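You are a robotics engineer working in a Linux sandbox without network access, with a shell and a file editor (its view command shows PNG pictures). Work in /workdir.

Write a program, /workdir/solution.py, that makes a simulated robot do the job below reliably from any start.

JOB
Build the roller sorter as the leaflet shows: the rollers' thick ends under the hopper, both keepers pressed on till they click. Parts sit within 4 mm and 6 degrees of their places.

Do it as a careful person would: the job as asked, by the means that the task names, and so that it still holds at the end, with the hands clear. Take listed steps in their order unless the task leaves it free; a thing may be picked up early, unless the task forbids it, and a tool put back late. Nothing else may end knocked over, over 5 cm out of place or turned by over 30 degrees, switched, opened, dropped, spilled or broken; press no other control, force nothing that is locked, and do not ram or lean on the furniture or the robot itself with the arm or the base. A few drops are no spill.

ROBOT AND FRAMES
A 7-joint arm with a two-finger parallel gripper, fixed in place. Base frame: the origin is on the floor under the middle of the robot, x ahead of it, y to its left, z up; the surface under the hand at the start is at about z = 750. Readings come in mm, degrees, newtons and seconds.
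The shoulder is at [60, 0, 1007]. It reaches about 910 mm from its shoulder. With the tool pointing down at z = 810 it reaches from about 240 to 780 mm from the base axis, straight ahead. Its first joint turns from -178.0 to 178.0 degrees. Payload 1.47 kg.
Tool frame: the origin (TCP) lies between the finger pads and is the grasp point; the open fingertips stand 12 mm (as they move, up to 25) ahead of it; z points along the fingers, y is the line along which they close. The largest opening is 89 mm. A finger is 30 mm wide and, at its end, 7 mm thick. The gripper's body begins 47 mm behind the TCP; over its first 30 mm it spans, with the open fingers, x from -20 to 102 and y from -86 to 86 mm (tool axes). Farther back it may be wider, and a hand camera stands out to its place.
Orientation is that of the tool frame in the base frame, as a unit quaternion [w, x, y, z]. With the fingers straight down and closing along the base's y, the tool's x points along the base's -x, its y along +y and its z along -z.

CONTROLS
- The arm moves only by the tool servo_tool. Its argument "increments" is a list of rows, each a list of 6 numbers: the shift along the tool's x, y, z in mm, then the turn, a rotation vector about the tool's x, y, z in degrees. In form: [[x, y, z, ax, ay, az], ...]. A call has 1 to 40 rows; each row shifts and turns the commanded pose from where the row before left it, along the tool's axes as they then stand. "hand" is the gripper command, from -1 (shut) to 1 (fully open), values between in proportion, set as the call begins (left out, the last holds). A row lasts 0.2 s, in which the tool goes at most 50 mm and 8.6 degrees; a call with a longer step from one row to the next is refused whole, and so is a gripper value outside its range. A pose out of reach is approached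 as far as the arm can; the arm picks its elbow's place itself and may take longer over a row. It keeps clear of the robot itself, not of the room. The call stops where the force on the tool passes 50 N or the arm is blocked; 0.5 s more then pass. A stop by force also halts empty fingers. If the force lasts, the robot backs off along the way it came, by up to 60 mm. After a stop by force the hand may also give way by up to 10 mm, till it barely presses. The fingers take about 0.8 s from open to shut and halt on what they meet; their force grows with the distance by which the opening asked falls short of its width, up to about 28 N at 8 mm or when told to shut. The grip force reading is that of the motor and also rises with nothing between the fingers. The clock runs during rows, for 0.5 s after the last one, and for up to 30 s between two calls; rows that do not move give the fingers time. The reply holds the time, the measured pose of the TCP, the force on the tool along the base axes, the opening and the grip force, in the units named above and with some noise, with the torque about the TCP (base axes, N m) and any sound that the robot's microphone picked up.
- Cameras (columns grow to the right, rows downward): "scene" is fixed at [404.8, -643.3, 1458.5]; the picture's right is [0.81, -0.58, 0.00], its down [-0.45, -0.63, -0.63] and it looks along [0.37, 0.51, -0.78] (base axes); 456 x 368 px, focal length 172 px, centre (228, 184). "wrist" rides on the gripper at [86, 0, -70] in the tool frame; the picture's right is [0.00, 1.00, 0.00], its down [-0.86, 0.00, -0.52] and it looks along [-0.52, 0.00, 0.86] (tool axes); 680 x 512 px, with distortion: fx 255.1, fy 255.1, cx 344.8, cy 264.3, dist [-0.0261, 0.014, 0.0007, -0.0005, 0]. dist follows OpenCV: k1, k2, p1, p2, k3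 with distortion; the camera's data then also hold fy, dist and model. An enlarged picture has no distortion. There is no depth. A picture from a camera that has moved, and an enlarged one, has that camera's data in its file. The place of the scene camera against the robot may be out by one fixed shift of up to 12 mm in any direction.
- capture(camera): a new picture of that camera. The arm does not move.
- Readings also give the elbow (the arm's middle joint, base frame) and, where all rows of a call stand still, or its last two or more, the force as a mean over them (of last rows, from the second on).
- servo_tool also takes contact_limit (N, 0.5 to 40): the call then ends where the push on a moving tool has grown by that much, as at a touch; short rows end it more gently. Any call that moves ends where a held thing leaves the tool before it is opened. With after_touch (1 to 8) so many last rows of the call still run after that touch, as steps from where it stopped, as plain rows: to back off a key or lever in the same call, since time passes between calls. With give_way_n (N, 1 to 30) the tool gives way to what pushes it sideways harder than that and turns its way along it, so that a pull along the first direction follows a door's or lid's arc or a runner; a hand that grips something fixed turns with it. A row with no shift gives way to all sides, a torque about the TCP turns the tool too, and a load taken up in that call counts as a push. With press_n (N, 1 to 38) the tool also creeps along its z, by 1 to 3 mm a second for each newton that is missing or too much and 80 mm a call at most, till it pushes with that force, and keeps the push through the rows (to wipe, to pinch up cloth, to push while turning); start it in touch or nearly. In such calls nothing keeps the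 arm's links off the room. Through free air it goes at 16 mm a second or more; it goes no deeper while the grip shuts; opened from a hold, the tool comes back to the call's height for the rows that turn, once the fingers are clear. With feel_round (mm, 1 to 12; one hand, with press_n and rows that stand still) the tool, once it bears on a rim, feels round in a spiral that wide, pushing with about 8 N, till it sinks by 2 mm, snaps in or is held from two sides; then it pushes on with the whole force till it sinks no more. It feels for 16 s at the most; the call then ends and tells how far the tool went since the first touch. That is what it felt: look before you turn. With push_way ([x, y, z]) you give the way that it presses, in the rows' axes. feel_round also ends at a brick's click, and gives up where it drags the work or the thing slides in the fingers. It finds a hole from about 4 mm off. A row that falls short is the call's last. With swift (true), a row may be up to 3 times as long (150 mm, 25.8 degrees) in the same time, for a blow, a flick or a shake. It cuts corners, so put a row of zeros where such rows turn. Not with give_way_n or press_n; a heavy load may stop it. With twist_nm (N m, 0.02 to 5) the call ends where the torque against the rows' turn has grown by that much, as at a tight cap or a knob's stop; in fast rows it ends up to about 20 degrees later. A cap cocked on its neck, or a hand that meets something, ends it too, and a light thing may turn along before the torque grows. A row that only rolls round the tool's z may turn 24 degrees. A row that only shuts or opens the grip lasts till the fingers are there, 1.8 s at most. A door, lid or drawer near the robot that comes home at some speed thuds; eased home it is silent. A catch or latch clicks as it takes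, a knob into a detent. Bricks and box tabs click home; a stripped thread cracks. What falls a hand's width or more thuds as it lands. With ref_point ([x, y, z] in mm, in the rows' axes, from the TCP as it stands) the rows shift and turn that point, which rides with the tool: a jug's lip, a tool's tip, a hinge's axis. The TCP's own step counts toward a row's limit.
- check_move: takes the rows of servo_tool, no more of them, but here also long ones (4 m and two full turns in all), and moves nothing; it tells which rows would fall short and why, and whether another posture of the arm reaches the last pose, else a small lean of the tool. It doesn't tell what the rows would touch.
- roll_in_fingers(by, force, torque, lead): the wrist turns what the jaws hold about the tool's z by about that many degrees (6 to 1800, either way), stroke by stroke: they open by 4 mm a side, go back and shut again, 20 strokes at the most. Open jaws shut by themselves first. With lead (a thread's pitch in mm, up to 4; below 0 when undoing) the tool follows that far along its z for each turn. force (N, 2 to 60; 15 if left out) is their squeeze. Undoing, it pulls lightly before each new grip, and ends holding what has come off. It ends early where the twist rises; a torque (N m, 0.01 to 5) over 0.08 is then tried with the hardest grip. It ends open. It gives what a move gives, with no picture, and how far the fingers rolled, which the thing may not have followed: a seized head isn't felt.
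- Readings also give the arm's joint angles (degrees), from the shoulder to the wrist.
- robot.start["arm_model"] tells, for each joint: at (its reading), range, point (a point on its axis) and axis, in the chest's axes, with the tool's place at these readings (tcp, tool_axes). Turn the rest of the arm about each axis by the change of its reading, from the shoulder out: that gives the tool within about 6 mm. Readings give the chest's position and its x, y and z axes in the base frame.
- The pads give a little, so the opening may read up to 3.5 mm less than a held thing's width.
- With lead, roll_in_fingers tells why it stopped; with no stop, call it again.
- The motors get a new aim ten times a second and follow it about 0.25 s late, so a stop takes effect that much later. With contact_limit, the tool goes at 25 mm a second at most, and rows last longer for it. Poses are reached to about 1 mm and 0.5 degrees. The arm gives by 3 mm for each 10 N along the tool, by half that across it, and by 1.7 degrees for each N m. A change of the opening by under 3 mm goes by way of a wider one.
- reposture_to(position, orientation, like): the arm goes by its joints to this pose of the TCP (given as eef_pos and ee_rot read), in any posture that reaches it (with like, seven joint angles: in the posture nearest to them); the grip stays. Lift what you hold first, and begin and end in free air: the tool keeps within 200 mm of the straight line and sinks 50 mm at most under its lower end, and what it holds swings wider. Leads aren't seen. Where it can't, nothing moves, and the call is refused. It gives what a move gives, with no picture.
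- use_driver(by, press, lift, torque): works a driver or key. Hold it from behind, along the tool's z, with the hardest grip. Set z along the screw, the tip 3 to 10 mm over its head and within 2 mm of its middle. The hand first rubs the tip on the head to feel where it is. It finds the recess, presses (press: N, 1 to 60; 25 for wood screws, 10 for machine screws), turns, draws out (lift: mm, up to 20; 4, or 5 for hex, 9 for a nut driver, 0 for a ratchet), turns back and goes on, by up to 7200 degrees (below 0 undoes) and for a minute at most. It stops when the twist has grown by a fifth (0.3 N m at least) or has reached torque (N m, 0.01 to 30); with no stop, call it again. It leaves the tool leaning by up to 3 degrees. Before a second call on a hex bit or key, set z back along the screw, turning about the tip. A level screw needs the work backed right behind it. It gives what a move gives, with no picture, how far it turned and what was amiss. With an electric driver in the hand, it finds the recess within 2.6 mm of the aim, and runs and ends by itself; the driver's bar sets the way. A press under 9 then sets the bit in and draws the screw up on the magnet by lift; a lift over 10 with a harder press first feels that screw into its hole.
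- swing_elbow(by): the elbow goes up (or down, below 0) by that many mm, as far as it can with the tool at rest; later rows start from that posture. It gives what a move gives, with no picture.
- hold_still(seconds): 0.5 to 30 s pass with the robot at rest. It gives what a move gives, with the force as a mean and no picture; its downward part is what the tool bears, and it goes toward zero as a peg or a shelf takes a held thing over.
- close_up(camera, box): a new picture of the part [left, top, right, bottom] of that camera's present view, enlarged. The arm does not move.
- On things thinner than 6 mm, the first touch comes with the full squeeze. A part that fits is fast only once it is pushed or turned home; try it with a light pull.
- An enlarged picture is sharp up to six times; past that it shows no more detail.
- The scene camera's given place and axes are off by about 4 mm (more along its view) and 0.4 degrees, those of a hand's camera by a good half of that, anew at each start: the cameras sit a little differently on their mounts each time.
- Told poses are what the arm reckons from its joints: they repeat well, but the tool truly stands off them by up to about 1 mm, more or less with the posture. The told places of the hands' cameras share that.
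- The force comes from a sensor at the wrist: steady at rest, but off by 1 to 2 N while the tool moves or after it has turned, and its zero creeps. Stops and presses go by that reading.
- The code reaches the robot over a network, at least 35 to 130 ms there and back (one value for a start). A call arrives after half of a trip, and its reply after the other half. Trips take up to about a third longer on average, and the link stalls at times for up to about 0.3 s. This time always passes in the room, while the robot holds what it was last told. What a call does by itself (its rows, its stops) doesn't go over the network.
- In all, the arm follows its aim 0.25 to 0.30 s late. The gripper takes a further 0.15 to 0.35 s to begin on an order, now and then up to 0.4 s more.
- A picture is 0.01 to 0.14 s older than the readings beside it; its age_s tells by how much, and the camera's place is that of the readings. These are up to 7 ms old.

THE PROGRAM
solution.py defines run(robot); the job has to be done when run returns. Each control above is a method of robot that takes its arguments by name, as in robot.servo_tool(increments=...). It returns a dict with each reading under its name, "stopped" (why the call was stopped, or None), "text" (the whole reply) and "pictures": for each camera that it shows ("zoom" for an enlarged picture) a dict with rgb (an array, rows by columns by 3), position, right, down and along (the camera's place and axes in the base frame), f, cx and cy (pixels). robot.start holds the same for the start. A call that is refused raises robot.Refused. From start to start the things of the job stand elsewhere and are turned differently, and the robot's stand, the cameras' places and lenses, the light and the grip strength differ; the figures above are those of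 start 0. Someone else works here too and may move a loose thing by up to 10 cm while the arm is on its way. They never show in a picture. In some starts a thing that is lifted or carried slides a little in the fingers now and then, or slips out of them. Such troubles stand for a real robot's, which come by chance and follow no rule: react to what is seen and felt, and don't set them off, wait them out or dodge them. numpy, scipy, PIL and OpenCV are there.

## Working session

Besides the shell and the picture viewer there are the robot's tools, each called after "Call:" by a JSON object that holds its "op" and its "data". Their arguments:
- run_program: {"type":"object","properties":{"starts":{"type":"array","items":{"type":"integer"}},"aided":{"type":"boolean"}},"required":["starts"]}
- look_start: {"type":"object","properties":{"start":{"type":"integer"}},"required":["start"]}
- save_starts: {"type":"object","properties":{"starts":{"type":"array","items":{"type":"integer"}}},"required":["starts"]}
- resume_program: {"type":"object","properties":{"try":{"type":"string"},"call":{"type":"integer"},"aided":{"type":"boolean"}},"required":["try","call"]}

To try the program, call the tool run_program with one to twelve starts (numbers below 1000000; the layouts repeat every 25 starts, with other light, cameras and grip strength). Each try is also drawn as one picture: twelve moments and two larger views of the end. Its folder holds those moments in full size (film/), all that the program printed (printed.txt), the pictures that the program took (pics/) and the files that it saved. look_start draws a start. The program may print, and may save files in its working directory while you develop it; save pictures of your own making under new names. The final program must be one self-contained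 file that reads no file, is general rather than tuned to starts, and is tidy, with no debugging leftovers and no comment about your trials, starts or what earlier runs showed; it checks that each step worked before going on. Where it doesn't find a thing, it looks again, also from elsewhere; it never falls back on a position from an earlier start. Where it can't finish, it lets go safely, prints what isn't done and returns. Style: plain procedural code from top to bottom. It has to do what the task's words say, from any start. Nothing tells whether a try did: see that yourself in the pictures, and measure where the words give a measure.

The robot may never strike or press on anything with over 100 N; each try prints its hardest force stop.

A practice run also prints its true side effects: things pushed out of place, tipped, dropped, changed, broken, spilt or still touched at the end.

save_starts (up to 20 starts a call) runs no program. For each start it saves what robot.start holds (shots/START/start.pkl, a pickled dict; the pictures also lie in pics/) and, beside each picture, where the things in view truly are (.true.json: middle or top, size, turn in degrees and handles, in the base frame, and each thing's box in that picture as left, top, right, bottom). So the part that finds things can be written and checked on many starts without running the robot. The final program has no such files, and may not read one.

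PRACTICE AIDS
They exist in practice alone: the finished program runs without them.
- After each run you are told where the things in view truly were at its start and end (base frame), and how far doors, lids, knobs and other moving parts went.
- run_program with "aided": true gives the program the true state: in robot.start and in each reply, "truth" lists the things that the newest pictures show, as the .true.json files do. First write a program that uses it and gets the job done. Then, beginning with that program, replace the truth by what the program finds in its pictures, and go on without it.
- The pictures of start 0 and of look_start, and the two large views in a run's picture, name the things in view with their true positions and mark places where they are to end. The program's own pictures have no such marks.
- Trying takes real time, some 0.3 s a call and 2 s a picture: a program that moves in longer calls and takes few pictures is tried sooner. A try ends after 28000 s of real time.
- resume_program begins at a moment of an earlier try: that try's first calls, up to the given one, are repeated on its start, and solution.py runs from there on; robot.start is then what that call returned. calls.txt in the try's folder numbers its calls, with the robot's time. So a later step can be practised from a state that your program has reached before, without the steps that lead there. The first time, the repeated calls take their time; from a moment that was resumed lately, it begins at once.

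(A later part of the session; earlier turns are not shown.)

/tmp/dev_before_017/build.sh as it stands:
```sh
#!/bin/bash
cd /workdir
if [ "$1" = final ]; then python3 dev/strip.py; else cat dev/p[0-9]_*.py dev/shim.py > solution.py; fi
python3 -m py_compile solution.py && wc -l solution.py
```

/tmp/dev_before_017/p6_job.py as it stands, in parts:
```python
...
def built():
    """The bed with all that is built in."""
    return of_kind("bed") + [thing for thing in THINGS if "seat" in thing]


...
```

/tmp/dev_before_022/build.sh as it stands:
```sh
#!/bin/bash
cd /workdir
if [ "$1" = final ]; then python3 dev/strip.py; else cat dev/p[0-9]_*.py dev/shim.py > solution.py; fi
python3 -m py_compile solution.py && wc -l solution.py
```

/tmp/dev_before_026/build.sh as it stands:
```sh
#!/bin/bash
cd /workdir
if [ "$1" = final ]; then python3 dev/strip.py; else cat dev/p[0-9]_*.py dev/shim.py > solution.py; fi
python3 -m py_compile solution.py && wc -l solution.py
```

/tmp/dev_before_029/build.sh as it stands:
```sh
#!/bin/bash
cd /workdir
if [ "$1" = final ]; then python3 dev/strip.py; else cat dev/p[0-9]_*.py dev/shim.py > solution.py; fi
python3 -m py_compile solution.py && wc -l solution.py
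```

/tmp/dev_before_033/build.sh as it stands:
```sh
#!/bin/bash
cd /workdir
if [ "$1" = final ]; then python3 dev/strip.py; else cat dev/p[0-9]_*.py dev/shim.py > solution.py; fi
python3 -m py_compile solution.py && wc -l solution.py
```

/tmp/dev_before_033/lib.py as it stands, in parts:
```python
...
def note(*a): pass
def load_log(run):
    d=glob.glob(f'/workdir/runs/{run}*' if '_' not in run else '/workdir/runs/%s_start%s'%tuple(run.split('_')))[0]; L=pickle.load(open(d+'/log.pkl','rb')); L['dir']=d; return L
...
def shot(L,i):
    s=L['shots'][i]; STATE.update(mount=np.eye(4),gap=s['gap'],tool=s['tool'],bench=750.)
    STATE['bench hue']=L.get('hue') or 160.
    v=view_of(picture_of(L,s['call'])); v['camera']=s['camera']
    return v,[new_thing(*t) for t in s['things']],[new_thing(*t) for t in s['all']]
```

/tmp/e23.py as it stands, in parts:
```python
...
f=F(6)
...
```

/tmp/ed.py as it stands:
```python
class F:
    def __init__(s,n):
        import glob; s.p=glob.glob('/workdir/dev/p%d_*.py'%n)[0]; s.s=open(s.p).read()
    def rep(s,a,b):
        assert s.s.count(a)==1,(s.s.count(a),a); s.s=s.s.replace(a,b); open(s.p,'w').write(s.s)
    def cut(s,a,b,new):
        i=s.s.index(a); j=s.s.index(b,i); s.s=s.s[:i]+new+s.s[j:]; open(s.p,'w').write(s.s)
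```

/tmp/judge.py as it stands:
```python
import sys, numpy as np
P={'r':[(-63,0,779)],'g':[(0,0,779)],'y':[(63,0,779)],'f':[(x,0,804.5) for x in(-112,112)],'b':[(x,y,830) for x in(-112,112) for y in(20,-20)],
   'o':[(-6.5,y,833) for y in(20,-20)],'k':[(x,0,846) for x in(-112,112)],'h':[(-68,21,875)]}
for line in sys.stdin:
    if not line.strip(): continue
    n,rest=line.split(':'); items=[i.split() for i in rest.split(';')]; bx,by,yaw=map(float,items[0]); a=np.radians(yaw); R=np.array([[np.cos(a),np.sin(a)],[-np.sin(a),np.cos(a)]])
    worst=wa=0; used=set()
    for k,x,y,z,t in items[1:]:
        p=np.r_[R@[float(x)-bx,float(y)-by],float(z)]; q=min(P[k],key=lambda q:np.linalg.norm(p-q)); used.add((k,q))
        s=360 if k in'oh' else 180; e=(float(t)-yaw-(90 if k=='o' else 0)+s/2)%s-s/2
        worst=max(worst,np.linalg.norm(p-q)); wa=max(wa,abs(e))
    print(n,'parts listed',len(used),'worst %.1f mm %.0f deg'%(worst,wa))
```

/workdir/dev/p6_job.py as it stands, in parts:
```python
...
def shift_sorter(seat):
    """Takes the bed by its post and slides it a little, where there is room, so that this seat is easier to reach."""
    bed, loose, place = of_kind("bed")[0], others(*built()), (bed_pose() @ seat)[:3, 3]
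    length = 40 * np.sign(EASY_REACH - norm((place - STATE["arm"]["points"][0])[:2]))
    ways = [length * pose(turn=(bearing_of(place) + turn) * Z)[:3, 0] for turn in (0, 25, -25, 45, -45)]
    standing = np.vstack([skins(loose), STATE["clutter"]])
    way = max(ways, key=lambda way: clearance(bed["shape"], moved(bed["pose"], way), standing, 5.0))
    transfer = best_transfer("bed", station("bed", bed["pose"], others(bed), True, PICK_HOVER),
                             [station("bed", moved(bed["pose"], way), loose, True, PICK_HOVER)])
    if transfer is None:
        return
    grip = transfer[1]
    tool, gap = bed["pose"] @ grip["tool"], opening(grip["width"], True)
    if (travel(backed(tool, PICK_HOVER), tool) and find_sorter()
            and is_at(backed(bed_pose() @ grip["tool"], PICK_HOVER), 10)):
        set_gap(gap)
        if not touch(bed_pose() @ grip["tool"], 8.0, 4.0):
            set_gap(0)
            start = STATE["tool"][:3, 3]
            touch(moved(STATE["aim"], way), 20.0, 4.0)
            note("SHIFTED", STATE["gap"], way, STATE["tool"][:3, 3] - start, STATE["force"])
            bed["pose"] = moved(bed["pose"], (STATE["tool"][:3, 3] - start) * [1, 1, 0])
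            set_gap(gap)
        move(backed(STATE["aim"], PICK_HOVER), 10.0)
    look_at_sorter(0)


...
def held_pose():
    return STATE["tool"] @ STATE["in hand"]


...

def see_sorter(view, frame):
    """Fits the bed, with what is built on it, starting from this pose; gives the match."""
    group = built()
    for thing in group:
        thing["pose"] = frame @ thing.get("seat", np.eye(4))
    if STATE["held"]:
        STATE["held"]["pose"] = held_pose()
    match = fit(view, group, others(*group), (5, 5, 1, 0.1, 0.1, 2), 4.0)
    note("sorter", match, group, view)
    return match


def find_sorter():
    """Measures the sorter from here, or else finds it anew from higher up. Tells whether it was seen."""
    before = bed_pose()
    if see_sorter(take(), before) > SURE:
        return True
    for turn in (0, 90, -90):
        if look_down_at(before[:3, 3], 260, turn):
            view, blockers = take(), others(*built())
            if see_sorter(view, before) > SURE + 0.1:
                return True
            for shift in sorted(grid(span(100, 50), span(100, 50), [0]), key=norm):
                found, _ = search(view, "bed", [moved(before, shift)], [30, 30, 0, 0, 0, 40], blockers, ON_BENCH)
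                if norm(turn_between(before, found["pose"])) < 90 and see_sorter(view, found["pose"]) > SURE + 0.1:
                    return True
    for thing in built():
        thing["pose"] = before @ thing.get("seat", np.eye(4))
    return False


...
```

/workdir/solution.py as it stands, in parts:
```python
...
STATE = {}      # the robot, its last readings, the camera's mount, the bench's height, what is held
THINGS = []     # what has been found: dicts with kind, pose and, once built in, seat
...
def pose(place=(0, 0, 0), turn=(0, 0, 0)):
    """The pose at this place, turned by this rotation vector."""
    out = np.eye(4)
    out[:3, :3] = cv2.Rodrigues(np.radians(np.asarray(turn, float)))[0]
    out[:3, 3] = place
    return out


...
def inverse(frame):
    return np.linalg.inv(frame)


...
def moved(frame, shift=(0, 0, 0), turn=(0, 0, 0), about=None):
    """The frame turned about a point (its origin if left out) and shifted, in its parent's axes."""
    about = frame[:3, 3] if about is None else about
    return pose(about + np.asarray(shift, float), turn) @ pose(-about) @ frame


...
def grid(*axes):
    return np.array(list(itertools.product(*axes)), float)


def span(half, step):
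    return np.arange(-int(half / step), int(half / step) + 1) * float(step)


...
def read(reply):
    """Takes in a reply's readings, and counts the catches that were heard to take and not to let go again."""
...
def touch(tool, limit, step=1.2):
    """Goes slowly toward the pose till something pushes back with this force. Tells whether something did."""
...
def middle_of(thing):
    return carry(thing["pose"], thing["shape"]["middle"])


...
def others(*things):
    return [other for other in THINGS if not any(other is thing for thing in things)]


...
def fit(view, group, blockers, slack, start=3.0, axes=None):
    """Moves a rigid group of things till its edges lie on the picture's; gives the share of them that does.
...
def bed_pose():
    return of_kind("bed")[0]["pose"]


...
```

```bash
cd /workdir; python3 - <<'E'
exec(open('/tmp/ed.py').read()); f=F(6)
f.rep('''def see_sorter(view, frame):
    """Fits the bed, with what is built on it, starting from this pose; gives the match."""
    group = built()
    for thing in group:
        thing["pose"] = frame @ thing.get("seat", np.eye(4))
    if STATE["held"]:
        STATE["held"]["pose"] = held_pose()
    match = fit(view, group, others(*group), (5, 5, 1, 0.1, 0.1, 2), 4.0)
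    note("sorter", match, group, view)
    return match
''','''def note_sorter_at(frame):
    for thing in built():
        thing["pose"] = frame @ thing.get("seat", np.eye(4))


def see_sorter(view, frame):
    """Fits the bed and what is built on it from this pose, and from beside it if that half works; gives the match."""
    group, match, best = built(), 0.0, frame
    if STATE["held"]:
        STATE["held"]["pose"] = held_pose()
    for shift in sorted(grid(span(7, 7), span(7, 7), [0]), key=norm):
        note_sorter_at(frame @ pose(shift))
        again = fit(view, group, others(*group), (5, 5, 1, 0.1, 0.1, 2), 4.0)
        if again > match + 0.03:
            match, best = again, bed_pose()
        if not 0.3 < match < 0.72:
            break
    note_sorter_at(best)
    note("sorter", match, group, view)
    return match
'''.replace('note_sorter_at','imagine_sorter'))
f.rep('''    for thing in built():
        thing["pose"] = before @ thing.get("seat", np.eye(4))
    return False''','''    imagine_sorter(before)
    return False''')
f.rep('''touch(moved(STATE["aim"], way), 20.0, 4.0)''','''touch(moved(STATE["aim"], way), 35.0, 4.0)''')
E
sed -i 's/imagine_sorter/assume_sorter_at/g' dev/p6_job.py
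cat > /tmp/ss.py <<'E'
exec(open('/workdir/dev/lib.py').read())
for run,ids in [('034_21',(80,82,83,84)),('034_46',(72,73,74)),('034_71',(76,78,79))]:
    L=load_log(run)
    for i in ids:
        v,th,al=shot(L,i); B=th[0]['pose']
        for t in th[1:]: t['seat']=inverse(B)@t['pose']
        THINGS[:]=th+al; STATE['held']=None; t0=time.time(); before=middle_of(th[0])
        print(run,i,before,'%.2f'%see_sorter(v,B),middle_of(th[0]),'%.1fs'%(time.time()-t0))
E
python3 /tmp/ss.py; dev/build.sh final; awk 'length>120' solution.py; python3 /tmp/unused.py | head -1; grep -n "note(\|# dev\|open(\|pickle\|truth" solution.py; sed -n 1,25p solution.py; sed -n '/^def shift_sorter/,/^def held_pose/p' solution.py
```

```text
034_21 80 [619.12  52.17 818.16] 0.89 [625.43  53.38 817.46] 0.3s
034_21 82 [619.27  51.68 815.37] 0.84 [626.77  51.88 816.22] 0.3s
034_21 83 [618.62  51.13 818.11] 0.90 [626.17  52.48 817.2 ] 0.2s
034_21 84 [626.16  52.47 817.14] 0.90 [626.15  52.48 817.06] 0.1s
034_46 72 [619.36  52.28 818.41] 0.77 [627.89  54.12 817.82] 0.3s
034_46 73 [619.22  52.59 818.02] 0.76 [627.48  54.4  817.66] 0.2s
034_46 74 [627.5   54.39 817.6 ] 0.77 [627.49  54.41 817.57] 0.1s
034_71 76 [619.89  51.9  817.21] 0.84 [626.54  53.25 816.53] 0.2s
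034_71 78 [620.82  52.03 814.82] 0.80 [626.66  52.   816.34] 0.2s
034_71 79 [619.14  51.57 817.98] 0.85 [626.4   52.99 816.94] 0.2s
1930 solution.py
unused func run
"""Builds the roller sorter in the leaflet's order: cups, end frames, bearings, rollers, keepers, hopper.

Parts are found by colour and measured by fitting their edges in the wrist camera's pictures. Each
one is gripped, aligned over its seat by sight, set in by feel and then looked at again.
Lengths are in mm and angles in degrees; a pose is a 4 x 4 matrix.
"""
import itertools

import cv2
import numpy as np
from scipy.optimize import least_squares
from scipy.spatial import ConvexHull, cKDTree
from scipy.spatial.distance import cdist
from scipy.spatial.transform import Rotation

X, Y, Z = np.eye(3)
STATE = {}      # the robot, its last readings, the camera's mount, the bench's height, what is held
THINGS = []     # what has been found: dicts with kind, pose and, once built in, seat


# ---------------------------------------------------------------- poses

def pose(place=(0, 0, 0), turn=(0, 0, 0)):
    """The pose at this place, turned by this rotation vector."""
    out = np.eye(4)
def shift_sorter(seat):
    """Takes the bed by its post and slides it a little, where there is room, so that this seat is easier to reach."""
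    bed, loose, place = of_kind("bed")[0], others(*built()), (bed_pose() @ seat)[:3, 3]
    length = 40 * np.sign(EASY_REACH - norm((place - STATE["arm"]["points"][0])[:2]))
    ways = [length * pose(turn=(bearing_of(place) + turn) * Z)[:3, 0] for turn in (0, 25, -25, 45, -45)]
    standing = np.vstack([skins(loose), STATE["clutter"]])
    way = max(ways, key=lambda way: clearance(bed["shape"], moved(bed["pose"], way), standing, 5.0))
    transfer = best_transfer("bed", station("bed", bed["pose"], others(bed), True, PICK_HOVER),
                             [station("bed", moved(bed["pose"], way), loose, True, PICK_HOVER)])
    if transfer is None:
        return
    grip = transfer[1]
    tool, gap = bed["pose"] @ grip["tool"], opening(grip["width"], True)
    if (travel(backed(tool, PICK_HOVER), tool) and find_sorter()
            and is_at(backed(bed_pose() @ grip["tool"], PICK_HOVER), 10)):
        set_gap(gap)
        if not touch(bed_pose() @ grip["tool"], 8.0, 4.0):
            set_gap(0)
            start = STATE["tool"][:3, 3]
            touch(moved(STATE["aim"], way), 35.0, 4.0)
            bed["pose"] = moved(bed["pose"], (STATE["tool"][:3, 3] - start) * [1, 1, 0])
            set_gap(gap)
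        move(backed(STATE["aim"], PICK_HOVER), 10.0)
    look_at_sorter(0)


def fetch(kind, seats, banned):
    """Picks up a loose part of this kind; gives the pose it is to go to and whether that is a seat, or None."""
    loose = [thing for thing in of_kind(kind) if "seat" not in thing]
    for thing in sorted(loose, key=lambda thing: norm(middle_of(thing) - (bed_pose() @ seats[0])[:3, 3])):
        planned = plan(thing, seats, banned)
        if planned is None:
            continue
        grip, goal, is_seat = planned
        tool = thing["pose"] @ grip["tool"]
        if not travel(backed(tool, PICK_HOVER), tool):
            banned.add(id(grip))
            lost(thing)
        elif not locate(thing):
            lost(thing)
            if any(norm(middle_of(again) - middle_of(thing)) < 12 for again in of_kind(kind)):
                banned |= grips_like(kind, grip)
            else:
                banned.clear()
        elif (norm(turn_between(tool, thing["pose"] @ grip["tool"])) < 30
              and np.isfinite(rate(station(kind, thing["pose"], others(thing), True, PICK_HOVER), grip))):
            STATE["origin"] = thing["pose"]
            if pick_up(thing, grip):
                return goal, is_seat
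            banned.add(id(grip))
        return None
    if banned:
        banned.clear()
    elif kind in missing():
        seek(kind)
    elif out_of_reach(loose[0], seats):
        shift_sorter(seats[0])
    else:
        draw_clear(loose[0])
        lost(loose[0])
    return None


def held_pose():
```

```bash
cd /workdir; python3 - <<'E'
exec(open('/tmp/ed.py').read()); f=F(1)
f.rep('''one is gripped, aligned over its seat by sight, set in by feel and then looked at again.
''','''one is gripped, aligned over its seat by sight, set in by feel and then looked at again. A part that
has moved or fallen is sought anew, and the bed is slid a little if a seat is out of reach.
''')
E
dev/build.sh final; awk 'length>120' solution.py; cp solution.py /tmp/solution_035.py
```

```text
1931 solution.py
```

Call:
{"op": "run_program", "data": {"starts": [321,300,301,302,303,304,305,306,307,308,309,310]}}

```text
start 321: the program ran to its end; ended at 873 s after 463 calls; force stops 0; side effects: none; picture: runs/035_start321/film.png
truly, at the start (base frame, mm): sorter bed middle [654.0, 54.0, 817.0], turned -168.0 degrees; red catch cup middle [830.0, -262.0, 771.0], turned 48.0 degrees; green catch cup middle [523.0, -301.0, 771.0], turned -114.0 degrees; yellow catch cup middle [380.0, -226.0, 771.0], turned -1.0 degrees; end frame middle [556.0, 294.0, 796.0], turned -79.0 degrees; bronze bearing middle [374.0, 226.0, 760.0], turned 81.0 degrees; bronze bearing middle [653.0, 203.0, 760.0], turned -124.0 degrees; end frame middle [601.0, 427.0, 796.0], turned -97.0 degrees; bronze bearing middle [724.0, 478.0, 760.0], turned -101.0 degrees; bronze bearing middle [622.0, 501.0, 760.0], turned -39.0 degrees; stepped roller middle [636.0, -104.0,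 773.0], turned 92.0 degrees; stepped roller middle [638.0, -166.0, 773.0], turned 92.0 degrees; blue hopper middle [691.0, 327.0, 772.0], turned -9.0 degrees; orange keeper middle [727.0, 220.0, 756.0], turned -135.0 degrees; orange keeper middle [512.0, 223.0, 756.0], turned 85.0 degrees; roller rest middle [644.0, -134.0, 763.0], turned 2.0 degrees
truly, at the end (base frame, mm): sorter bed middle [624.0, 52.0, 817.0], turned -170.0 degrees; red catch cup middle [686.0, 64.0, 779.0], turned 10.0 degrees; green catch cup middle [624.0, 52.0, 779.0], turned 10.0 degrees; yellow catch cup middle [562.0, 41.0, 779.0], turned 10.0 degrees; end frame middle [734.0, 72.0, 804.0], turned -170.0 degrees; bronze bearing middle [730.0, 92.0, 830.0], turned 10.0 degrees; bronze bearing middle [738.0, 52.0, 830.0], turned -170.0 degrees; end frame middle [514.0, 32.0, 805.0], turned -170.0 degrees; bronze bearing middle [511.0, 52.0, 830.0], turned 10.0 degrees; bronze bearing middle [517.0, 12.0, 830.0], turned -170.0 degrees; stepped roller middle [634.0, 32.0, 833.0], turned -80.0 degrees; stepped roller middle [627.0, 73.0, 833.0], turned -80.0 degrees; blue hopper middle [694.0, 44.0, 875.0], turned -170.0 degrees; orange keeper middle [734.0, 72.0, 846.0], turned -169.0 degrees; orange keeper middle [514.0, 32.0, 846.0], turned 9.0 degrees; leaflet middle [934.0, 120.0, 883.0], turned -90.0 degrees
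truly, parts that move: second cardboard box left flap turns from -90 (shut) to 60 (open) degrees: 7 at the start, 7 to 7 on the way, 7 at the end
The sorter is built.

start 300: the program ran to its end; ended at 693 s after 378 calls; force stops 0; side effects: none; picture: runs/035_start300/film.png
truly, at the start (base frame, mm): sorter bed middle [499.0, -9.0, 817.0], turned 132.0 degrees; red catch cup middle [719.0, -376.0, 771.0], turned -24.0 degrees; green catch cup middle [702.0, -56.0, 771.0], turned 63.0 degrees; yellow catch cup middle [419.0, -383.0, 771.0], turned -156.0 degrees; end frame middle [582.0, 230.0, 796.0], turned -69.0 degrees; bronze bearing middle [661.0, 217.0, 760.0], turned -97.0 degrees; bronze bearing middle [666.0, 285.0, 760.0], turned -47.0 degrees; end frame middle [480.0, 249.0, 796.0], turned -86.0 degrees; bronze bearing middle [343.0, 179.0, 760.0], turned 96.0 degrees; bronze bearing middle [563.0, 335.0, 760.0], turned -38.0 degrees; stepped roller middle [599.0, -232.0, 773.0], turned 94.0 degrees; stepped roller middle [604.0, -293.0, 773.0], turned 94.0 degrees; blue hopper middle [829.0, 271.0, 772.0], turned -51.0 degrees; orange keeper middle [363.0, 343.0, 756.0], turned -128.0 degrees; orange keeper middle [510.0, 436.0, 756.0], turned 156.0 degrees; roller rest middle [608.0, -261.0, 763.0], turned 4.0 degrees
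truly, at the end (base frame, mm): sorter bed middle [499.0, -9.0, 817.0], turned 132.0 degrees; red catch cup middle [541.0, -57.0, 779.0], turned -48.0 degrees; green catch cup middle [498.0, -9.0, 779.0], turned -48.0 degrees; yellow catch cup middle [456.0, 38.0, 779.0], turned 132.0 degrees; end frame middle [574.0, -92.0, 804.0], turned -48.0 degrees; bronze bearing middle [559.0, -106.0, 830.0], turned -48.0 degrees; bronze bearing middle [439.0, 86.0, 830.0], turned -48.0 degrees; end frame middle [423.0, 73.0, 805.0], turned -48.0 degrees; bronze bearing middle [590.0, -79.0, 830.0], turned 132.0 degrees; bronze bearing middle [408.0, 59.0, 830.0], turned -47.0 degrees; stepped roller middle [488.0, -28.0, 833.0], turned -137.0 degrees; stepped roller middle [519.0, -1.0, 833.0], turned -137.0 degrees; blue hopper middle [529.0, -74.0, 875.0], turned 132.0 degrees; orange keeper middle [574.0, -92.0, 846.0], turned 132.0 degrees; orange keeper middle [423.0, 73.0, 846.0], turned 133.0 degrees; roller rest middle [608.0, -262.0, 763.0], turned 4.0 degrees
truly, parts that move: second cardboard box left flap turns from -90 (shut) to 60 (open) degrees: 7 at the start, 7 to 7 on the way, 7 at the end
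The sorter is built.

start 301: the program ran to its end; ended at 808 s after 439 calls; force stops 0; side effects: none; picture: runs/035_start301/film.png
truly, at the start (base frame, mm): sorter bed middle [553.0, -79.0, 817.0], turned 180.0 degrees; red catch cup middle [643.0, -502.0, 771.0], turned -14.0 degrees; green catch cup middle [441.0, -340.0, 771.0], turned -54.0 degrees; yellow catch cup middle [744.0, -137.0, 771.0], turned 97.0 degrees; end frame middle [647.0, 172.0, 796.0], turned -86.0 degrees; bronze bearing middle [765.0, 327.0, 760.0], turned 150.0 degrees; bronze bearing middle [705.0, 110.0, 760.0], turned 160.0 degrees; end frame middle [612.0, 241.0, 796.0], turned -63.0 degrees; bronze bearing middle [592.0, 319.0, 760.0], turned -49.0 degrees; bronze bearing middle [556.0, 382.0, 760.0], turned 171.0 degrees; stepped roller middle [723.0, -244.0, 773.0], turned 74.0 degrees; stepped roller middle [707.0, -304.0, 773.0], turned 74.0 degrees; blue hopper middle [786.0, 98.0, 772.0], turned -15.0 degrees; orange keeper middle [768.0, -15.0, 756.0], turned 155.0 degrees; orange keeper middle [588.0, 94.0, 756.0], turned 159.0 degrees
truly, at the end (base frame, mm): sorter bed middle [553.0, -79.0, 817.0], turned 180.0 degrees; red catch cup middle [617.0, -79.0, 779.0], turned 0.0 degrees; green catch cup middle [554.0, -79.0, 779.0], turned 0.0 degrees; yellow catch cup middle [489.0, -79.0, 779.0], turned 180.0 degrees; end frame middle [665.0, -80.0, 804.0], turned 180.0 degrees; bronze bearing middle [441.0, -58.0, 830.0], turned 0.0 degrees; bronze bearing middle [666.0, -100.0, 830.0], turned 0.0 degrees; end frame middle [441.0, -78.0, 805.0], turned 180.0 degrees; bronze bearing middle [666.0, -59.0, 830.0], turned 180.0 degrees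; bronze bearing middle [441.0, -98.0, 830.0], turned 0.0 degrees; stepped roller middle [560.0, -100.0, 833.0], turned -90.0 degrees; stepped roller middle [560.0, -58.0, 833.0], turned -90.0 degrees; blue hopper middle [621.0, -100.0, 875.0], turned 180.0 degrees; orange keeper middle [665.0, -80.0, 846.0], turned 179.0 degrees; orange keeper middle [441.0, -78.0, 846.0], turned 180.0 degrees; roller rest middle [721.0, -275.0, 763.0], turned -16.0 degrees
truly, parts that move: second cardboard box left flap turns from -90 (shut) to 60 (open) degrees: 7 at the start, 7 to 7 on the way, 7 at the end
The sorter is built.

start 302: the program ran to its end; ended at 802 s after 436 calls; force stops 0; side effects: none; picture: runs/035_start302/film.png
truly, at the start (base frame, mm): sorter bed middle [506.0, -90.0, 817.0], turned 23.0 degrees; red catch cup middle [732.0, -448.0, 771.0], turned 153.0 degrees; green catch cup middle [478.0, -429.0, 771.0], turned -80.0 degrees; yellow catch cup middle [627.0, -469.0, 771.0], turned 35.0 degrees; end frame middle [593.0, 128.0, 796.0], turned -69.0 degrees; bronze bearing middle [851.0, 308.0, 760.0], turned 162.0 degrees; bronze bearing middle [427.0, 355.0, 760.0], turned 112.0 degrees; end frame middle [507.0, 217.0, 796.0], turned -112.0 degrees; bronze bearing middle [706.0, 294.0, 760.0], turned 138.0 degrees; bronze bearing middle [560.0, 321.0, 760.0], turned -38.0 degrees; stepped roller middle [560.0, -276.0, 773.0], turned 79.0 degrees; stepped roller middle [548.0, -337.0, 773.0], turned 79.0 degrees; blue hopper middle [738.0, 148.0, 772.0], turned -39.0 degrees; orange keeper middle [744.0, -79.0, 756.0], turned 137.0 degrees; orange keeper middle [423.0, 93.0, 756.0], turned -134.0 degrees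; roller rest middle [560.0, -307.0, 763.0], turned -11.0 degrees
truly, at the end (base frame, mm): sorter bed middle [506.0, -90.0, 817.0], turned 23.0 degrees; red catch cup middle [447.0, -114.0, 779.0], turned 23.0 degrees; green catch cup middle [506.0, -90.0, 779.0], turned 23.0 degrees; yellow catch cup middle [564.0, -65.0, 779.0], turned -157.0 degrees; end frame middle [403.0, -134.0, 804.0], turned -157.0 degrees; bronze bearing middle [617.0, -65.0, 830.0], turned 23.0 degrees; end frame middle [609.0, -46.0, 805.0], turned -157.0 degrees; bronze bearing middle [602.0, -27.0, 830.0], turned 23.0 degrees; bronze bearing middle [411.0, -152.0, 830.0], turned 23.0 degrees; stepped roller middle [493.0, -73.0, 833.0], turned 113.0 degrees; stepped roller middle [508.0, -111.0, 833.0], turned 113.0 degrees; blue hopper middle [435.0, -97.0, 875.0], turned 23.0 degrees; orange keeper middle [609.0, -46.0, 846.0], turned 23.0 degrees; orange keeper middle [403.0, -134.0, 846.0], turned -157.0 degrees; roller rest middle [560.0, -307.0, 763.0], turned -11.0 degrees; leaflet middle [920.0, -167.0, 883.0], turned -89.0 degrees
truly, parts that move: second cardboard box left flap turns from -90 (shut) to 60 (open) degrees: 7 at the start, 7 to 7 on the way, 7 at the end
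The sorter is built.

start 303: the program ran to its end; ended at 777 s after 419 calls; force stops 0; side effects: none; picture: runs/035_start303/film.png
truly, at the start (base frame, mm): sorter bed middle [563.0, 2.0, 817.0], turned -86.0 degrees; red catch cup middle [726.0, -421.0, 771.0], turned -115.0 degrees; green catch cup middle [378.0, -388.0, 771.0], turned 8.0 degrees; yellow catch cup middle [620.0, -368.0, 771.0], turned 108.0 degrees; end frame middle [534.0, 232.0, 796.0], turned -88.0 degrees; bronze bearing middle [463.0, 418.0, 760.0], turned -163.0 degrees; bronze bearing middle [385.0, 261.0, 760.0], turned 54.0 degrees; end frame middle [402.0, 152.0, 796.0], turned -70.0 degrees; bronze bearing middle [777.0, 387.0, 760.0], turned 178.0 degrees; bronze bearing middle [678.0, 256.0, 760.0], turned -111.0 degrees; stepped roller middle [591.0, -210.0, 773.0], turned 100.0 degrees; stepped roller middle [601.0, -271.0, 773.0], turned 100.0 degrees; blue hopper middle [741.0, 148.0, 772.0], turned -69.0 degrees; orange keeper middle [422.0, 338.0, 756.0], turned -112.0 degrees; orange keeper middle [755.0, 273.0, 756.0], turned 121.0 degrees; roller rest middle [602.0, -239.0, 763.0], turned 10.0 degrees
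truly, at the end (base frame, mm): sorter bed middle [563.0, 2.0, 817.0], turned -86.0 degrees; red catch cup middle [558.0, 66.0, 779.0], turned -86.0 degrees; green catch cup middle [562.0, 3.0, 779.0], turned -86.0 degrees; yellow catch cup middle [566.0, -60.0, 779.0], turned 94.0 degrees; end frame middle [555.0, 114.0, 804.0], turned -86.0 degrees; bronze bearing middle [550.0, -111.0, 830.0], turned 94.0 degrees; end frame middle [570.0, -109.0, 805.0], turned -86.0 degrees; bronze bearing middle [591.0, -109.0, 830.0], turned -86.0 degrees; bronze bearing middle [575.0, 116.0, 830.0], turned -86.0 degrees; stepped roller middle [583.0, 10.0, 833.0], turned 4.0 degrees; stepped roller middle [542.0, 7.0, 833.0], turned 4.0 degrees; blue hopper middle [579.0, 72.0, 875.0], turned -86.0 degrees; orange keeper middle [570.0, -109.0, 846.0], turned 94.0 degrees; orange keeper middle [555.0, 114.0, 846.0], turned 94.0 degrees; leaflet middle [916.0, 16.0, 883.0], turned -90.0 degrees; roller rest middle [602.0, -239.0, 763.0], turned 10.0 degrees
truly, parts that move: second cardboard box left flap turns from -90 (shut) to 60 (open) degrees: 7 at the start, 7 to 7 on the way, 7 at the end
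The sorter is built.

start 304: the program ran to its end; ended at 705 s after 384 calls; force stops 0; side effects: none; picture: runs/035_start304/film.png
truly, at the start (base frame, mm): sorter bed middle [608.0, -54.0, 817.0], turned -2.0 degrees; red catch cup middle [719.0, -390.0, 771.0], turned -128.0 degrees; green catch cup middle [446.0, -295.0, 771.0], turned 166.0 degrees; yellow catch cup middle [453.0, -474.0, 771.0], turned 5.0 degrees; end frame middle [607.0, 227.0, 796.0], turned -109.0 degrees; bronze bearing middle [514.0, 361.0, 760.0], turned -83.0 degrees; bronze bearing middle [748.0, 179.0, 760.0], turned -118.0 degrees; end frame middle [576.0, 148.0, 796.0], turned -99.0 degrees; bronze bearing middle [438.0, 200.0, 760.0], turned 29.0 degrees; bronze bearing middle [542.0, 71.0, 760.0], turned -171.0 degrees; stepped roller middle [680.0, -201.0, 773.0], turned 92.0 degrees; stepped roller middle [683.0, -263.0, 773.0], turned 92.0 degrees; blue hopper middle [705.0, 332.0, 772.0], turned -161.0 degrees; orange keeper middle [397.0, 56.0, 756.0], turned 130.0 degrees; orange keeper middle [363.0, 259.0, 756.0], turned 151.0 degrees
truly, at the end (base frame, mm): sorter bed middle [608.0, -54.0, 817.0], turned -2.0 degrees; red catch cup middle [545.0, -52.0, 779.0], turned -2.0 degrees; green catch cup middle [607.0, -54.0, 779.0], turned 178.0 degrees; yellow catch cup middle [670.0, -57.0, 779.0], turned -2.0 degrees; end frame middle [719.0, -59.0, 805.0], turned 177.0 degrees; bronze bearing middle [718.0, -80.0, 830.0], turned 177.0 degrees; bronze bearing middle [720.0, -39.0, 830.0], turned -3.0 degrees; end frame middle [496.0, -49.0, 804.0], turned 177.0 degrees; stepped roller middle [602.0, -33.0, 833.0], turned 87.0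 degrees; stepped roller middle [600.0, -75.0, 833.0], turned 87.0 degrees; blue hopper middle [541.0, -30.0, 875.0], turned -2.0 degrees; orange keeper middle [496.0, -49.0, 846.0], turned -2.0 degrees; orange keeper middle [719.0, -59.0, 846.0], turned 177.0 degrees; roller rest middle [688.0, -231.0, 763.0], turned 2.0 degrees; leaflet middle [902.0, 80.0, 883.0], turned -88.0 degrees
truly, parts that move: second cardboard box left flap turns from -90 (shut) to 60 (open) degrees: 7 at the start, 7 to 7 on the way, 7 at the end
The sorter is built.

start 305: the program ran to its end; ended at 758 s after 418 calls; force stops 0; side effects: none; picture: runs/035_start305/film.png
truly, at the start (base frame, mm): sorter bed middle [463.0, 25.0, 817.0], turned 66.0 degrees; red catch cup middle [783.0, -305.0, 771.0], turned 78.0 degrees; green catch cup middle [664.0, -397.0, 771.0], turned 14.0 degrees; yellow catch cup middle [488.0, -370.0, 771.0], turned -11.0 degrees; end frame middle [657.0, 268.0, 796.0], turned -63.0 degrees; bronze bearing middle [795.0, 351.0, 760.0], turned -16.0 degrees; bronze bearing middle [422.0, 257.0, 760.0], turned 60.0 degrees; end frame middle [550.0, 240.0, 796.0], turned -107.0 degrees; bronze bearing middle [403.0, 350.0, 760.0], turned 33.0 degrees; bronze bearing middle [707.0, 80.0, 760.0], turned -70.0 degrees; stepped roller middle [533.0, -206.0, 773.0], turned 99.0 degrees; stepped roller middle [543.0, -267.0, 773.0], turned 99.0 degrees; blue hopper middle [637.0, 381.0, 772.0], turned 132.0 degrees; orange keeper middle [739.0, 193.0, 756.0], turned 169.0 degrees; orange keeper middle [694.0, -78.0, 756.0], turned 29.0 degrees; roller rest middle [544.0, -235.0, 763.0], turned 9.0 degrees
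truly, at the end (base frame, mm): sorter bed middle [463.0, 25.0, 817.0], turned 66.0 degrees; red catch cup middle [437.0, -33.0, 779.0], turned -114.0 degrees; green catch cup middle [463.0, 24.0, 779.0], turned -114.0 degrees; yellow catch cup middle [487.0, 83.0, 779.0], turned 66.0 degrees; end frame middle [507.0, 128.0, 805.0], turned -114.0 degrees; bronze bearing middle [526.0, 119.0, 830.0], turned -114.0 degrees; end frame middle [418.0, -77.0, 804.0], turned -114.0 degrees; bronze bearing middle [488.0, 136.0, 830.0], turned -114.0 degrees; bronze bearing middle [436.0, -86.0, 830.0], turned -114.0 degrees; stepped roller middle [440.0, 27.0, 833.0], turned 156.0 degrees; stepped roller middle [479.0, 11.0, 833.0], turned 156.0 degrees; blue hopper middle [417.0, -29.0, 875.0], turned 66.0 degrees; orange keeper middle [507.0, 128.0, 846.0], turned 66.0 degrees; orange keeper middle [418.0, -77.0, 846.0], turned 66.0 degrees; roller rest middle [544.0, -234.0, 763.0], turned 9.0 degrees
truly, parts that move: second cardboard box left flap turns from -90 (shut) to 60 (open) degrees: 7 at the start, 7 to 7 on the way, 7 at the end
The sorter is built.

start 306: the program ran to its end; ended at 738 s after 399 calls; force stops 0; side effects: none; picture: runs/035_start306/film.png
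truly, at the start (base frame, mm): sorter bed middle [611.0, 29.0, 817.0], turned 83.0 degrees; red catch cup middle [585.0, -436.0, 771.0], turned 160.0 degrees; green catch cup middle [386.0, -402.0, 771.0], turned 156.0 degrees; yellow catch cup middle [455.0, -145.0, 771.0], turned -161.0 degrees; end frame middle [500.0, 237.0, 796.0], turned -84.0 degrees; bronze bearing middle [667.0, 457.0, 760.0], turned -180.0 degrees; bronze bearing middle [352.0, 239.0, 760.0], turned -5.0 degrees; end frame middle [511.0, 318.0, 796.0], turned -100.0 degrees; bronze bearing middle [459.0, 424.0, 760.0], turned -32.0 degrees; bronze bearing middle [787.0, 142.0, 760.0], turned -174.0 degrees; stepped roller middle [657.0, -248.0, 773.0], turned 120.0 degrees; stepped roller middle [688.0, -302.0, 773.0], turned 120.0 degrees; blue hopper middle [681.0, 302.0, 772.0], turned -42.0 degrees; orange keeper middle [786.0, 433.0, 756.0], turned -176.0 degrees; orange keeper middle [400.0, 223.0, 756.0], turned 1.0 degrees
truly, at the end (base frame, mm): sorter bed middle [611.0, 29.0, 817.0], turned 83.0 degrees; red catch cup middle [602.0, -34.0, 779.0], turned -97.0 degrees; green catch cup middle [611.0, 29.0, 779.0], turned -96.0 degrees; yellow catch cup middle [618.0, 91.0, 779.0], turned -97.0 degrees; end frame middle [597.0, -82.0, 804.0], turned -97.0 degrees; bronze bearing middle [645.0, 138.0, 830.0], turned 83.0 degrees; bronze bearing middle [617.0, -85.0, 830.0], turned -97.0 degrees; end frame middle [625.0, 140.0, 805.0], turned -97.0 degrees; bronze bearing middle [605.0, 143.0, 830.0], turned -97.0 degrees; stepped roller middle [589.0, 24.0, 833.0], turned 173.0 degrees; stepped roller middle [630.0, 19.0, 833.0], turned 173.0 degrees; blue hopper middle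 [582.0, -36.0, 875.0], turned 83.0 degrees; orange keeper middle [625.0, 140.0, 846.0], turned 83.0 degrees; orange keeper middle [597.0, -82.0, 846.0], turned -97.0 degrees; leaflet middle [934.0, 20.0, 883.0], turned -90.0 degrees; roller rest middle [678.0, -271.0, 763.0], turned 30.0 degrees
truly, parts that move: second cardboard box left flap turns from -90 (shut) to 60 (open) degrees: 7 at the start, 7 to 7 on the way, 7 at the end
The sorter is built.

start 307: the program ran to its end; ended at 783 s after 416 calls; force stops 0; side effects: none; picture: runs/035_start307/film.png
truly, at the start (base frame, mm): sorter bed middle [489.0, 88.0, 817.0], turned -153.0 degrees; red catch cup middle [768.0, -383.0, 771.0], turned -3.0 degrees; green catch cup middle [433.0, -330.0, 771.0], turned 90.0 degrees; yellow catch cup middle [579.0, -386.0, 771.0], turned -159.0 degrees; end frame middle [688.0, 303.0, 796.0], turned -100.0 degrees; bronze bearing middle [664.0, 487.0, 760.0], turned 126.0 degrees; bronze bearing middle [453.0, 257.0, 760.0], turned 179.0 degrees; end frame middle [566.0, 287.0, 796.0], turned -56.0 degrees; bronze bearing middle [567.0, 411.0, 760.0], turned 73.0 degrees; bronze bearing middle [690.0, 175.0, 760.0], turned 170.0 degrees; stepped roller middle [660.0, -133.0, 773.0], turned 110.0 degrees; stepped roller middle [681.0, -191.0, 773.0], turned 110.0 degrees; blue hopper middle [379.0, 369.0, 772.0], turned 118.0 degrees; orange keeper middle [820.0, 160.0, 756.0], turned -146.0 degrees; orange keeper middle [842.0, 329.0, 756.0], turned -30.0 degrees
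truly, at the end (base frame, mm): sorter bed middle [489.0, 88.0, 817.0], turned -153.0 degrees; red catch cup middle [546.0, 116.0, 779.0], turned 27.0 degrees; green catch cup middle [490.0, 88.0, 779.0], turned -153.0 degrees; yellow catch cup middle [433.0, 59.0, 779.0], turned -153.0 degrees; end frame middle [390.0, 37.0, 805.0], turned -153.0 degrees; bronze bearing middle [381.0, 55.0, 830.0], turned 27.0 degrees; bronze bearing middle [580.0, 157.0, 830.0], turned 27.0 degrees; end frame middle [589.0, 139.0, 804.0], turned -153.0 degrees; bronze bearing middle [399.0, 19.0, 830.0], turned 27.0 degrees; bronze bearing middle [599.0, 121.0, 830.0], turned 27.0 degrees; stepped roller middle [506.0, 73.0, 833.0], turned -63.0 degrees; stepped roller middle [486.0, 108.0, 833.0], turned -63.0 degrees; blue hopper middle [559.0, 100.0, 875.0], turned -153.0 degrees; orange keeper middle [589.0, 139.0, 846.0], turned -153.0 degrees; orange keeper middle [390.0, 37.0, 846.0], turned -154.0 degrees; roller rest middle [676.0, -160.0, 763.0], turned 20.0 degrees
truly, parts that move: second cardboard box left flap turns from -90 (shut) to 60 (open) degrees: 7 at the start, 7 to 7 on the way, 7 at the end
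The sorter is built.

start 308: the program ran to its end; ended at 805 s after 410 calls; force stops 0; side effects: none; picture: runs/035_start308/film.png
truly, at the start (base frame, mm): sorter bed middle [525.0, -89.0, 817.0], turned -14.0 degrees; red catch cup middle [742.0, -429.0, 771.0], turned 85.0 degrees; green catch cup middle [399.0, -298.0, 771.0], turned 58.0 degrees; yellow catch cup middle [509.0, -471.0, 771.0], turned 2.0 degrees; end frame middle [619.0, 152.0, 796.0], turned -104.0 degrees; bronze bearing middle [584.0, 91.0, 760.0], turned -167.0 degrees; bronze bearing middle [491.0, 218.0, 760.0], turned 147.0 degrees; end frame middle [612.0, 218.0, 796.0], turned -80.0 degrees; bronze bearing middle [714.0, 285.0, 760.0], turned 47.0 degrees; bronze bearing middle [483.0, 347.0, 760.0], turned -162.0 degrees; stepped roller middle [672.0, -244.0, 773.0], turned 96.0 degrees; stepped roller middle [679.0, -306.0, 773.0], turned 96.0 degrees; blue hopper middle [720.0, 418.0, 772.0], turned 109.0 degrees; orange keeper middle [742.0, 96.0, 756.0], turned 5.0 degrees; orange keeper middle [817.0, 280.0, 756.0], turned -74.0 degrees
truly, at the end (base frame, mm): sorter bed middle [525.0, -89.0, 817.0], turned -14.0 degrees; red catch cup middle [465.0, -74.0, 779.0], turned 166.0 degrees; green catch cup middle [526.0, -89.0, 779.0], turned 166.0 degrees; yellow catch cup middle [586.0, -105.0, 779.0], turned -14.0 degrees; end frame middle [416.0, -62.0, 804.0], turned -14.0 degrees; end frame middle [634.0, -116.0, 805.0], turned -14.0 degrees; bronze bearing middle [639.0, -97.0, 830.0], turned -14.0 degrees; bronze bearing middle [629.0, -136.0, 830.0], turned -14.0 degrees; stepped roller middle [525.0, -67.0, 833.0], turned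 76.0 degrees; stepped roller middle [515.0, -108.0, 833.0], turned 76.0 degrees; blue hopper middle [465.0, -53.0, 875.0], turned -14.0 degrees; orange keeper middle [416.0, -62.0, 846.0], turned 166.0 degrees; orange keeper middle [634.0, -116.0, 846.0], turned -15.0 degrees; roller rest middle [682.0, -273.0, 763.0], turned 6.0 degrees; leaflet middle [921.0, 22.0, 883.0], turned -90.0 degrees
truly, parts that move: second cardboard box left flap turns from -90 (shut) to 60 (open) degrees: 7 at the start, 7 to 7 on the way, 7 at the end
The sorter is built.

start 309: the program ran to its end; ended at 782 s after 435 calls; force stops 0; side effects: none; picture: runs/035_start309/film.png
truly, at the start (base frame, mm): sorter bed middle [598.0, -77.0, 817.0], turned -1.0 degrees; red catch cup middle [715.0, -502.0, 771.0], turned 38.0 degrees; green catch cup middle [601.0, -535.0, 771.0], turned 93.0 degrees; yellow catch cup middle [429.0, -550.0, 771.0], turned -79.0 degrees; end frame middle [504.0, 32.0, 796.0], turned -97.0 degrees; bronze bearing middle [510.0, 212.0, 760.0], turned 31.0 degrees; bronze bearing middle [469.0, 269.0, 760.0], turned -161.0 degrees; end frame middle [580.0, 120.0, 796.0], turned -94.0 degrees; bronze bearing middle [644.0, 339.0, 760.0], turned 25.0 degrees; bronze bearing middle [703.0, 186.0, 760.0], turned 136.0 degrees; stepped roller middle [558.0, -335.0, 773.0], turned 100.0 degrees; stepped roller middle [569.0, -396.0, 773.0], turned 100.0 degrees; blue hopper middle [738.0, 320.0, 772.0], turned -49.0 degrees; orange keeper middle [663.0, 62.0, 756.0], turned -106.0 degrees; orange keeper middle [549.0, 323.0, 756.0], turned 5.0 degrees; roller rest middle [570.0, -364.0, 763.0], turned 10.0 degrees
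truly, at the end (base frame, mm): sorter bed middle [598.0, -77.0, 817.0], turned -1.0 degrees; red catch cup middle [535.0, -77.0, 779.0], turned 179.0 degrees; green catch cup middle [597.0, -78.0, 779.0], turned -1.0 degrees; yellow catch cup middle [661.0, -78.0, 779.0], turned -1.0 degrees; end frame middle [486.0, -75.0, 804.0], turned 179.0 degrees; bronze bearing middle [709.0, -99.0, 830.0], turned -1.0 degrees; end frame middle [710.0, -78.0, 805.0], turned 179.0 degrees; bronze bearing middle [710.0, -58.0, 830.0], turned 179.0 degrees; bronze bearing middle [486.0, -96.0, 830.0], turned -1.0 degrees; stepped roller middle [591.0, -56.0, 833.0], turned 89.0 degrees; stepped roller middle [591.0, -97.0, 833.0], turned 89.0 degrees; blue hopper middle [530.0, -55.0, 875.0], turned -1.0 degrees; orange keeper middle [486.0, -75.0, 846.0], turned 179.0 degrees; orange keeper middle [710.0, -78.0, 846.0], turned -1.0 degrees; leaflet middle [900.0, -61.0, 883.0], turned -91.0 degrees; roller rest middle [568.0, -355.0, 763.0], turned 9.0 degrees
truly, parts that move: second cardboard box left flap turns from -90 (shut) to 60 (open) degrees: 7 at the start, 7 to 7 on the way, 7 at the end
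The sorter is built.

start 310: the program ran to its end; ended at 819 s after 435 calls; force stops 0; side effects: none; picture: runs/035_start310/film.png
truly, at the start (base frame, mm): sorter bed middle [395.0, 10.0, 817.0], turned -85.0 degrees; red catch cup middle [821.0, -324.0, 771.0], turned 34.0 degrees; green catch cup middle [628.0, -92.0, 771.0], turned -10.0 degrees; yellow catch cup middle [654.0, -430.0, 771.0], turned -106.0 degrees; end frame middle [469.0, 215.0, 796.0], turned -66.0 degrees; bronze bearing middle [650.0, 141.0, 760.0], turned 120.0 degrees; bronze bearing middle [590.0, -3.0, 760.0], turned 10.0 degrees; end frame middle [647.0, 316.0, 796.0], turned -125.0 degrees; bronze bearing middle [790.0, 349.0, 760.0], turned 49.0 degrees; bronze bearing middle [421.0, 322.0, 760.0], turned -15.0 degrees; stepped roller middle [562.0, -247.0, 773.0], turned 84.0 degrees; stepped roller middle [555.0, -309.0, 773.0], turned 84.0 degrees; blue hopper middle [747.0, 189.0, 772.0], turned -176.0 degrees; orange keeper middle [542.0, 346.0, 756.0], turned -67.0 degrees; orange keeper middle [718.0, 77.0, 756.0], turned 91.0 degrees; roller rest middle [565.0, -278.0, 763.0], turned -6.0 degrees
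truly, at the end (base frame, mm): sorter bed middle [395.0, 10.0, 817.0], turned -85.0 degrees; red catch cup middle [390.0, 73.0, 779.0], turned 95.0 degrees; green catch cup middle [395.0, 9.0, 779.0], turned -85.0 degrees; yellow catch cup middle [400.0, -54.0, 779.0], turned 95.0 degrees; end frame middle [386.0, 121.0, 804.0], turned -85.0 degrees; bronze bearing middle [425.0, -100.0, 830.0], turned 95.0 degrees; end frame middle [405.0, -102.0, 805.0], turned -85.0 degrees; bronze bearing middle [385.0, -104.0, 830.0], turned -85.0 degrees; bronze bearing middle [406.0, 123.0, 830.0], turned -85.0 degrees; stepped roller middle [415.0, 18.0, 833.0], turned 5.0 degrees; stepped roller middle [374.0, 16.0, 833.0], turned 5.0 degrees; blue hopper middle [410.0, 79.0, 875.0], turned -85.0 degrees; orange keeper middle [386.0, 121.0, 846.0], turned -85.0 degrees; orange keeper middle [405.0, -102.0, 846.0], turned -85.0 degrees; roller rest middle [565.0, -278.0, 763.0], turned -6.0 degrees
truly, parts that move: second cardboard box left flap turns from -90 (shut) to 60 (open) degrees: 7 at the start, 7 to 7 on the way, 7 at the end
The sorter is built.
```

```bash
cd /workdir; python3 /tmp/judge.py <<'E'
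321:624 52 -170;r 686 64 779 10;g 624 52 779 10;y 562 41 779 10;f 734 72 804 -170;b 730 92 830 10;b 738 52 830 -170;f 514 32 805 -170;b 511 52 830 10;b 517 12 830 -170;o 634 32 833 -80;o 627 73 833 -80;h 694 44 875 -170;k 734 72 846 -169;k 514 32 846 9
300:499 -9 132;r 541 -57 779 -48;g 498 -9 779 -48;y 456 38 779 132;f 574 -92 804 -48;b 559 -106 830 -48;b 439 86 830 -48;f 423 73 805 -48;b 590 -79 830 132;b 408 59 830 -47;o 488 -28 833 -137;o 519 -1 833 -137;h 529 -74 875 132;k 574 -92 846 132;k 423 73 846 133
301:553 -79 180;r 617 -79 779 0;g 554 -79 779 0;y 489 -79 779 180;f 665 -80 804 180;b 441 -58 830 0;b 666 -100 830 0;f 441 -78 805 180;b 666 -59 830 180;b 441 -98 830 0;o 560 -100 833 -90;o 560 -58 833 -90;h 621 -100 875 180;k 665 -80 846 179;k 441 -78 846 180
302:506 -90 23;r 447 -114 779 23;g 506 -90 779 23;y 564 -65 779 -157;f 403 -134 804 -157;b 617 -65 830 23;f 609 -46 805 -157;b 602 -27 830 23;b 411 -152 830 23;o 493 -73 833 113;o 508 -111 833 113;h 435 -97 875 23;k 609 -46 846 23;k 403 -134 846 -157
303:563 2 -86;r 558 66 779 -86;g 562 3 779 -86;y 566 -60 779 94;f 555 114 804 -86;b 550 -111 830 94;f 570 -109 805 -86;b 591 -109 830 -86;b 575 116 830 -86;o 583 10 833 4;o 542 7 833 4;h 579 72 875 -86;k 570 -109 846 94;k 555 114 846 94
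304:608 -54 -2;r 545 -52 779 -2;g 607 -54 779 178;y 670 -57 779 -2;f 719 -59 805 177;b 718 -80 830 177;b 720 -39 830 -3;f 496 -49 804 177;o 602 -33 833 87;o 600 -75 833 87;h 541 -30 875 -2;k 496 -49 846 -2;k 719 -59 846 177
305:463 25 66;r 437 -33 779 -114;g 463 24 779 -114;y 487 83 779 66;f 507 128 805 -114;b 526 119 830 -114;f 418 -77 804 -114;b 488 136 830 -114;b 436 -86 830 -114;o 440 27 833 156;o 479 11 833 156;h 417 -29 875 66;k 507 128 846 66;k 418 -77 846 66
306:611 29 83;r 602 -34 779 -97;g 611 29 779 -96;y 618 91 779 -97;f 597 -82 804 -97;b 645 138 830 83;b 617 -85 830 -97;f 625 140 805 -97;b 605 143 830 -97;o 589 24 833 173;o 630 19 833 173;h 582 -36 875 83;k 625 140 846 83;k 597 -82 846 -97
307:489 88 -153;r 546 116 779 27;g 490 88 779 -153;y 433 59 779 -153;f 390 37 805 -153;b 381 55 830 27;b 580 157 830 27;f 589 139 804 -153;b 399 19 830 27;b 599 121 830 27;o 506 73 833 -63;o 486 108 833 -63;h 559 100 875 -153;k 589 139 846 -153;k 390 37 846 -154
308:525 -89 -14;r 465 -74 779 166;g 526 -89 779 166;y 586 -105 779 -14;f 416 -62 804 -14;f 634 -116 805 -14;b 639 -97 830 -14;b 629 -136 830 -14;o 525 -67 833 76;o 515 -108 833 76;h 465 -53 875 -14;k 416 -62 846 166;k 634 -116 846 -15
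309:598 -77 -1;r 535 -77 779 179;g 597 -78 779 -1;y 661 -78 779 -1;f 486 -75 804 179;b 709 -99 830 -1;f 710 -78 805 179;b 710 -58 830 179;b 486 -96 830 -1;o 591 -56 833 89;o 591 -97 833 89;h 530 -55 875 -1;k 486 -75 846 179;k 710 -78 846 -1
310:395 10 -85;r 390 73 779 95;g 395 9 779 -85;y 400 -54 779 95;f 386 121 804 -85;b 425 -100 830 95;f 405 -102 805 -85;b 385 -104 830 -85;b 406 123 830 -85;o 415 18 833 5;o 374 16 833 5;h 410 79 875 -85;k 386 121 846 -85;k 405 -102 846 -85
E
sed -n '/^def free_hand/,/^# ----/p' dev/p6_job.py | tail -12
```

```text
321 parts listed 14 worst 1.4 mm 1 deg
300 parts listed 14 worst 2.2 mm 1 deg
301 parts listed 14 worst 1.4 mm 1 deg
302 parts listed 13 worst 1.4 mm 0 deg
303 parts listed 13 worst 1.6 mm 0 deg
304 parts listed 12 worst 2.4 mm 1 deg
305 parts listed 13 worst 2.3 mm 0 deg
306 parts listed 13 worst 1.7 mm 1 deg
307 parts listed 14 worst 2.1 mm 1 deg
308 parts listed 12 worst 1.8 mm 1 deg
309 parts listed 13 worst 1.4 mm 0 deg
310 parts listed 13 worst 1.4 mm 0 deg
            if STATE["held"]:
                set_down(goal)
    if STATE["held"]:
        note("SLIPPED", STATE["gap"], STATE["tool"][:3, 3])
        if still_held():
            touch(raised(STATE["aim"], STATE["bench"] + 20 - STATE["aim"][2, 3]), 5.0, 4.0)
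        let_go()
        thing["pose"] = origin
        lost(thing, STATE["tool"][:3, 3])


# ---------------------------------------------------------------- setting in
```

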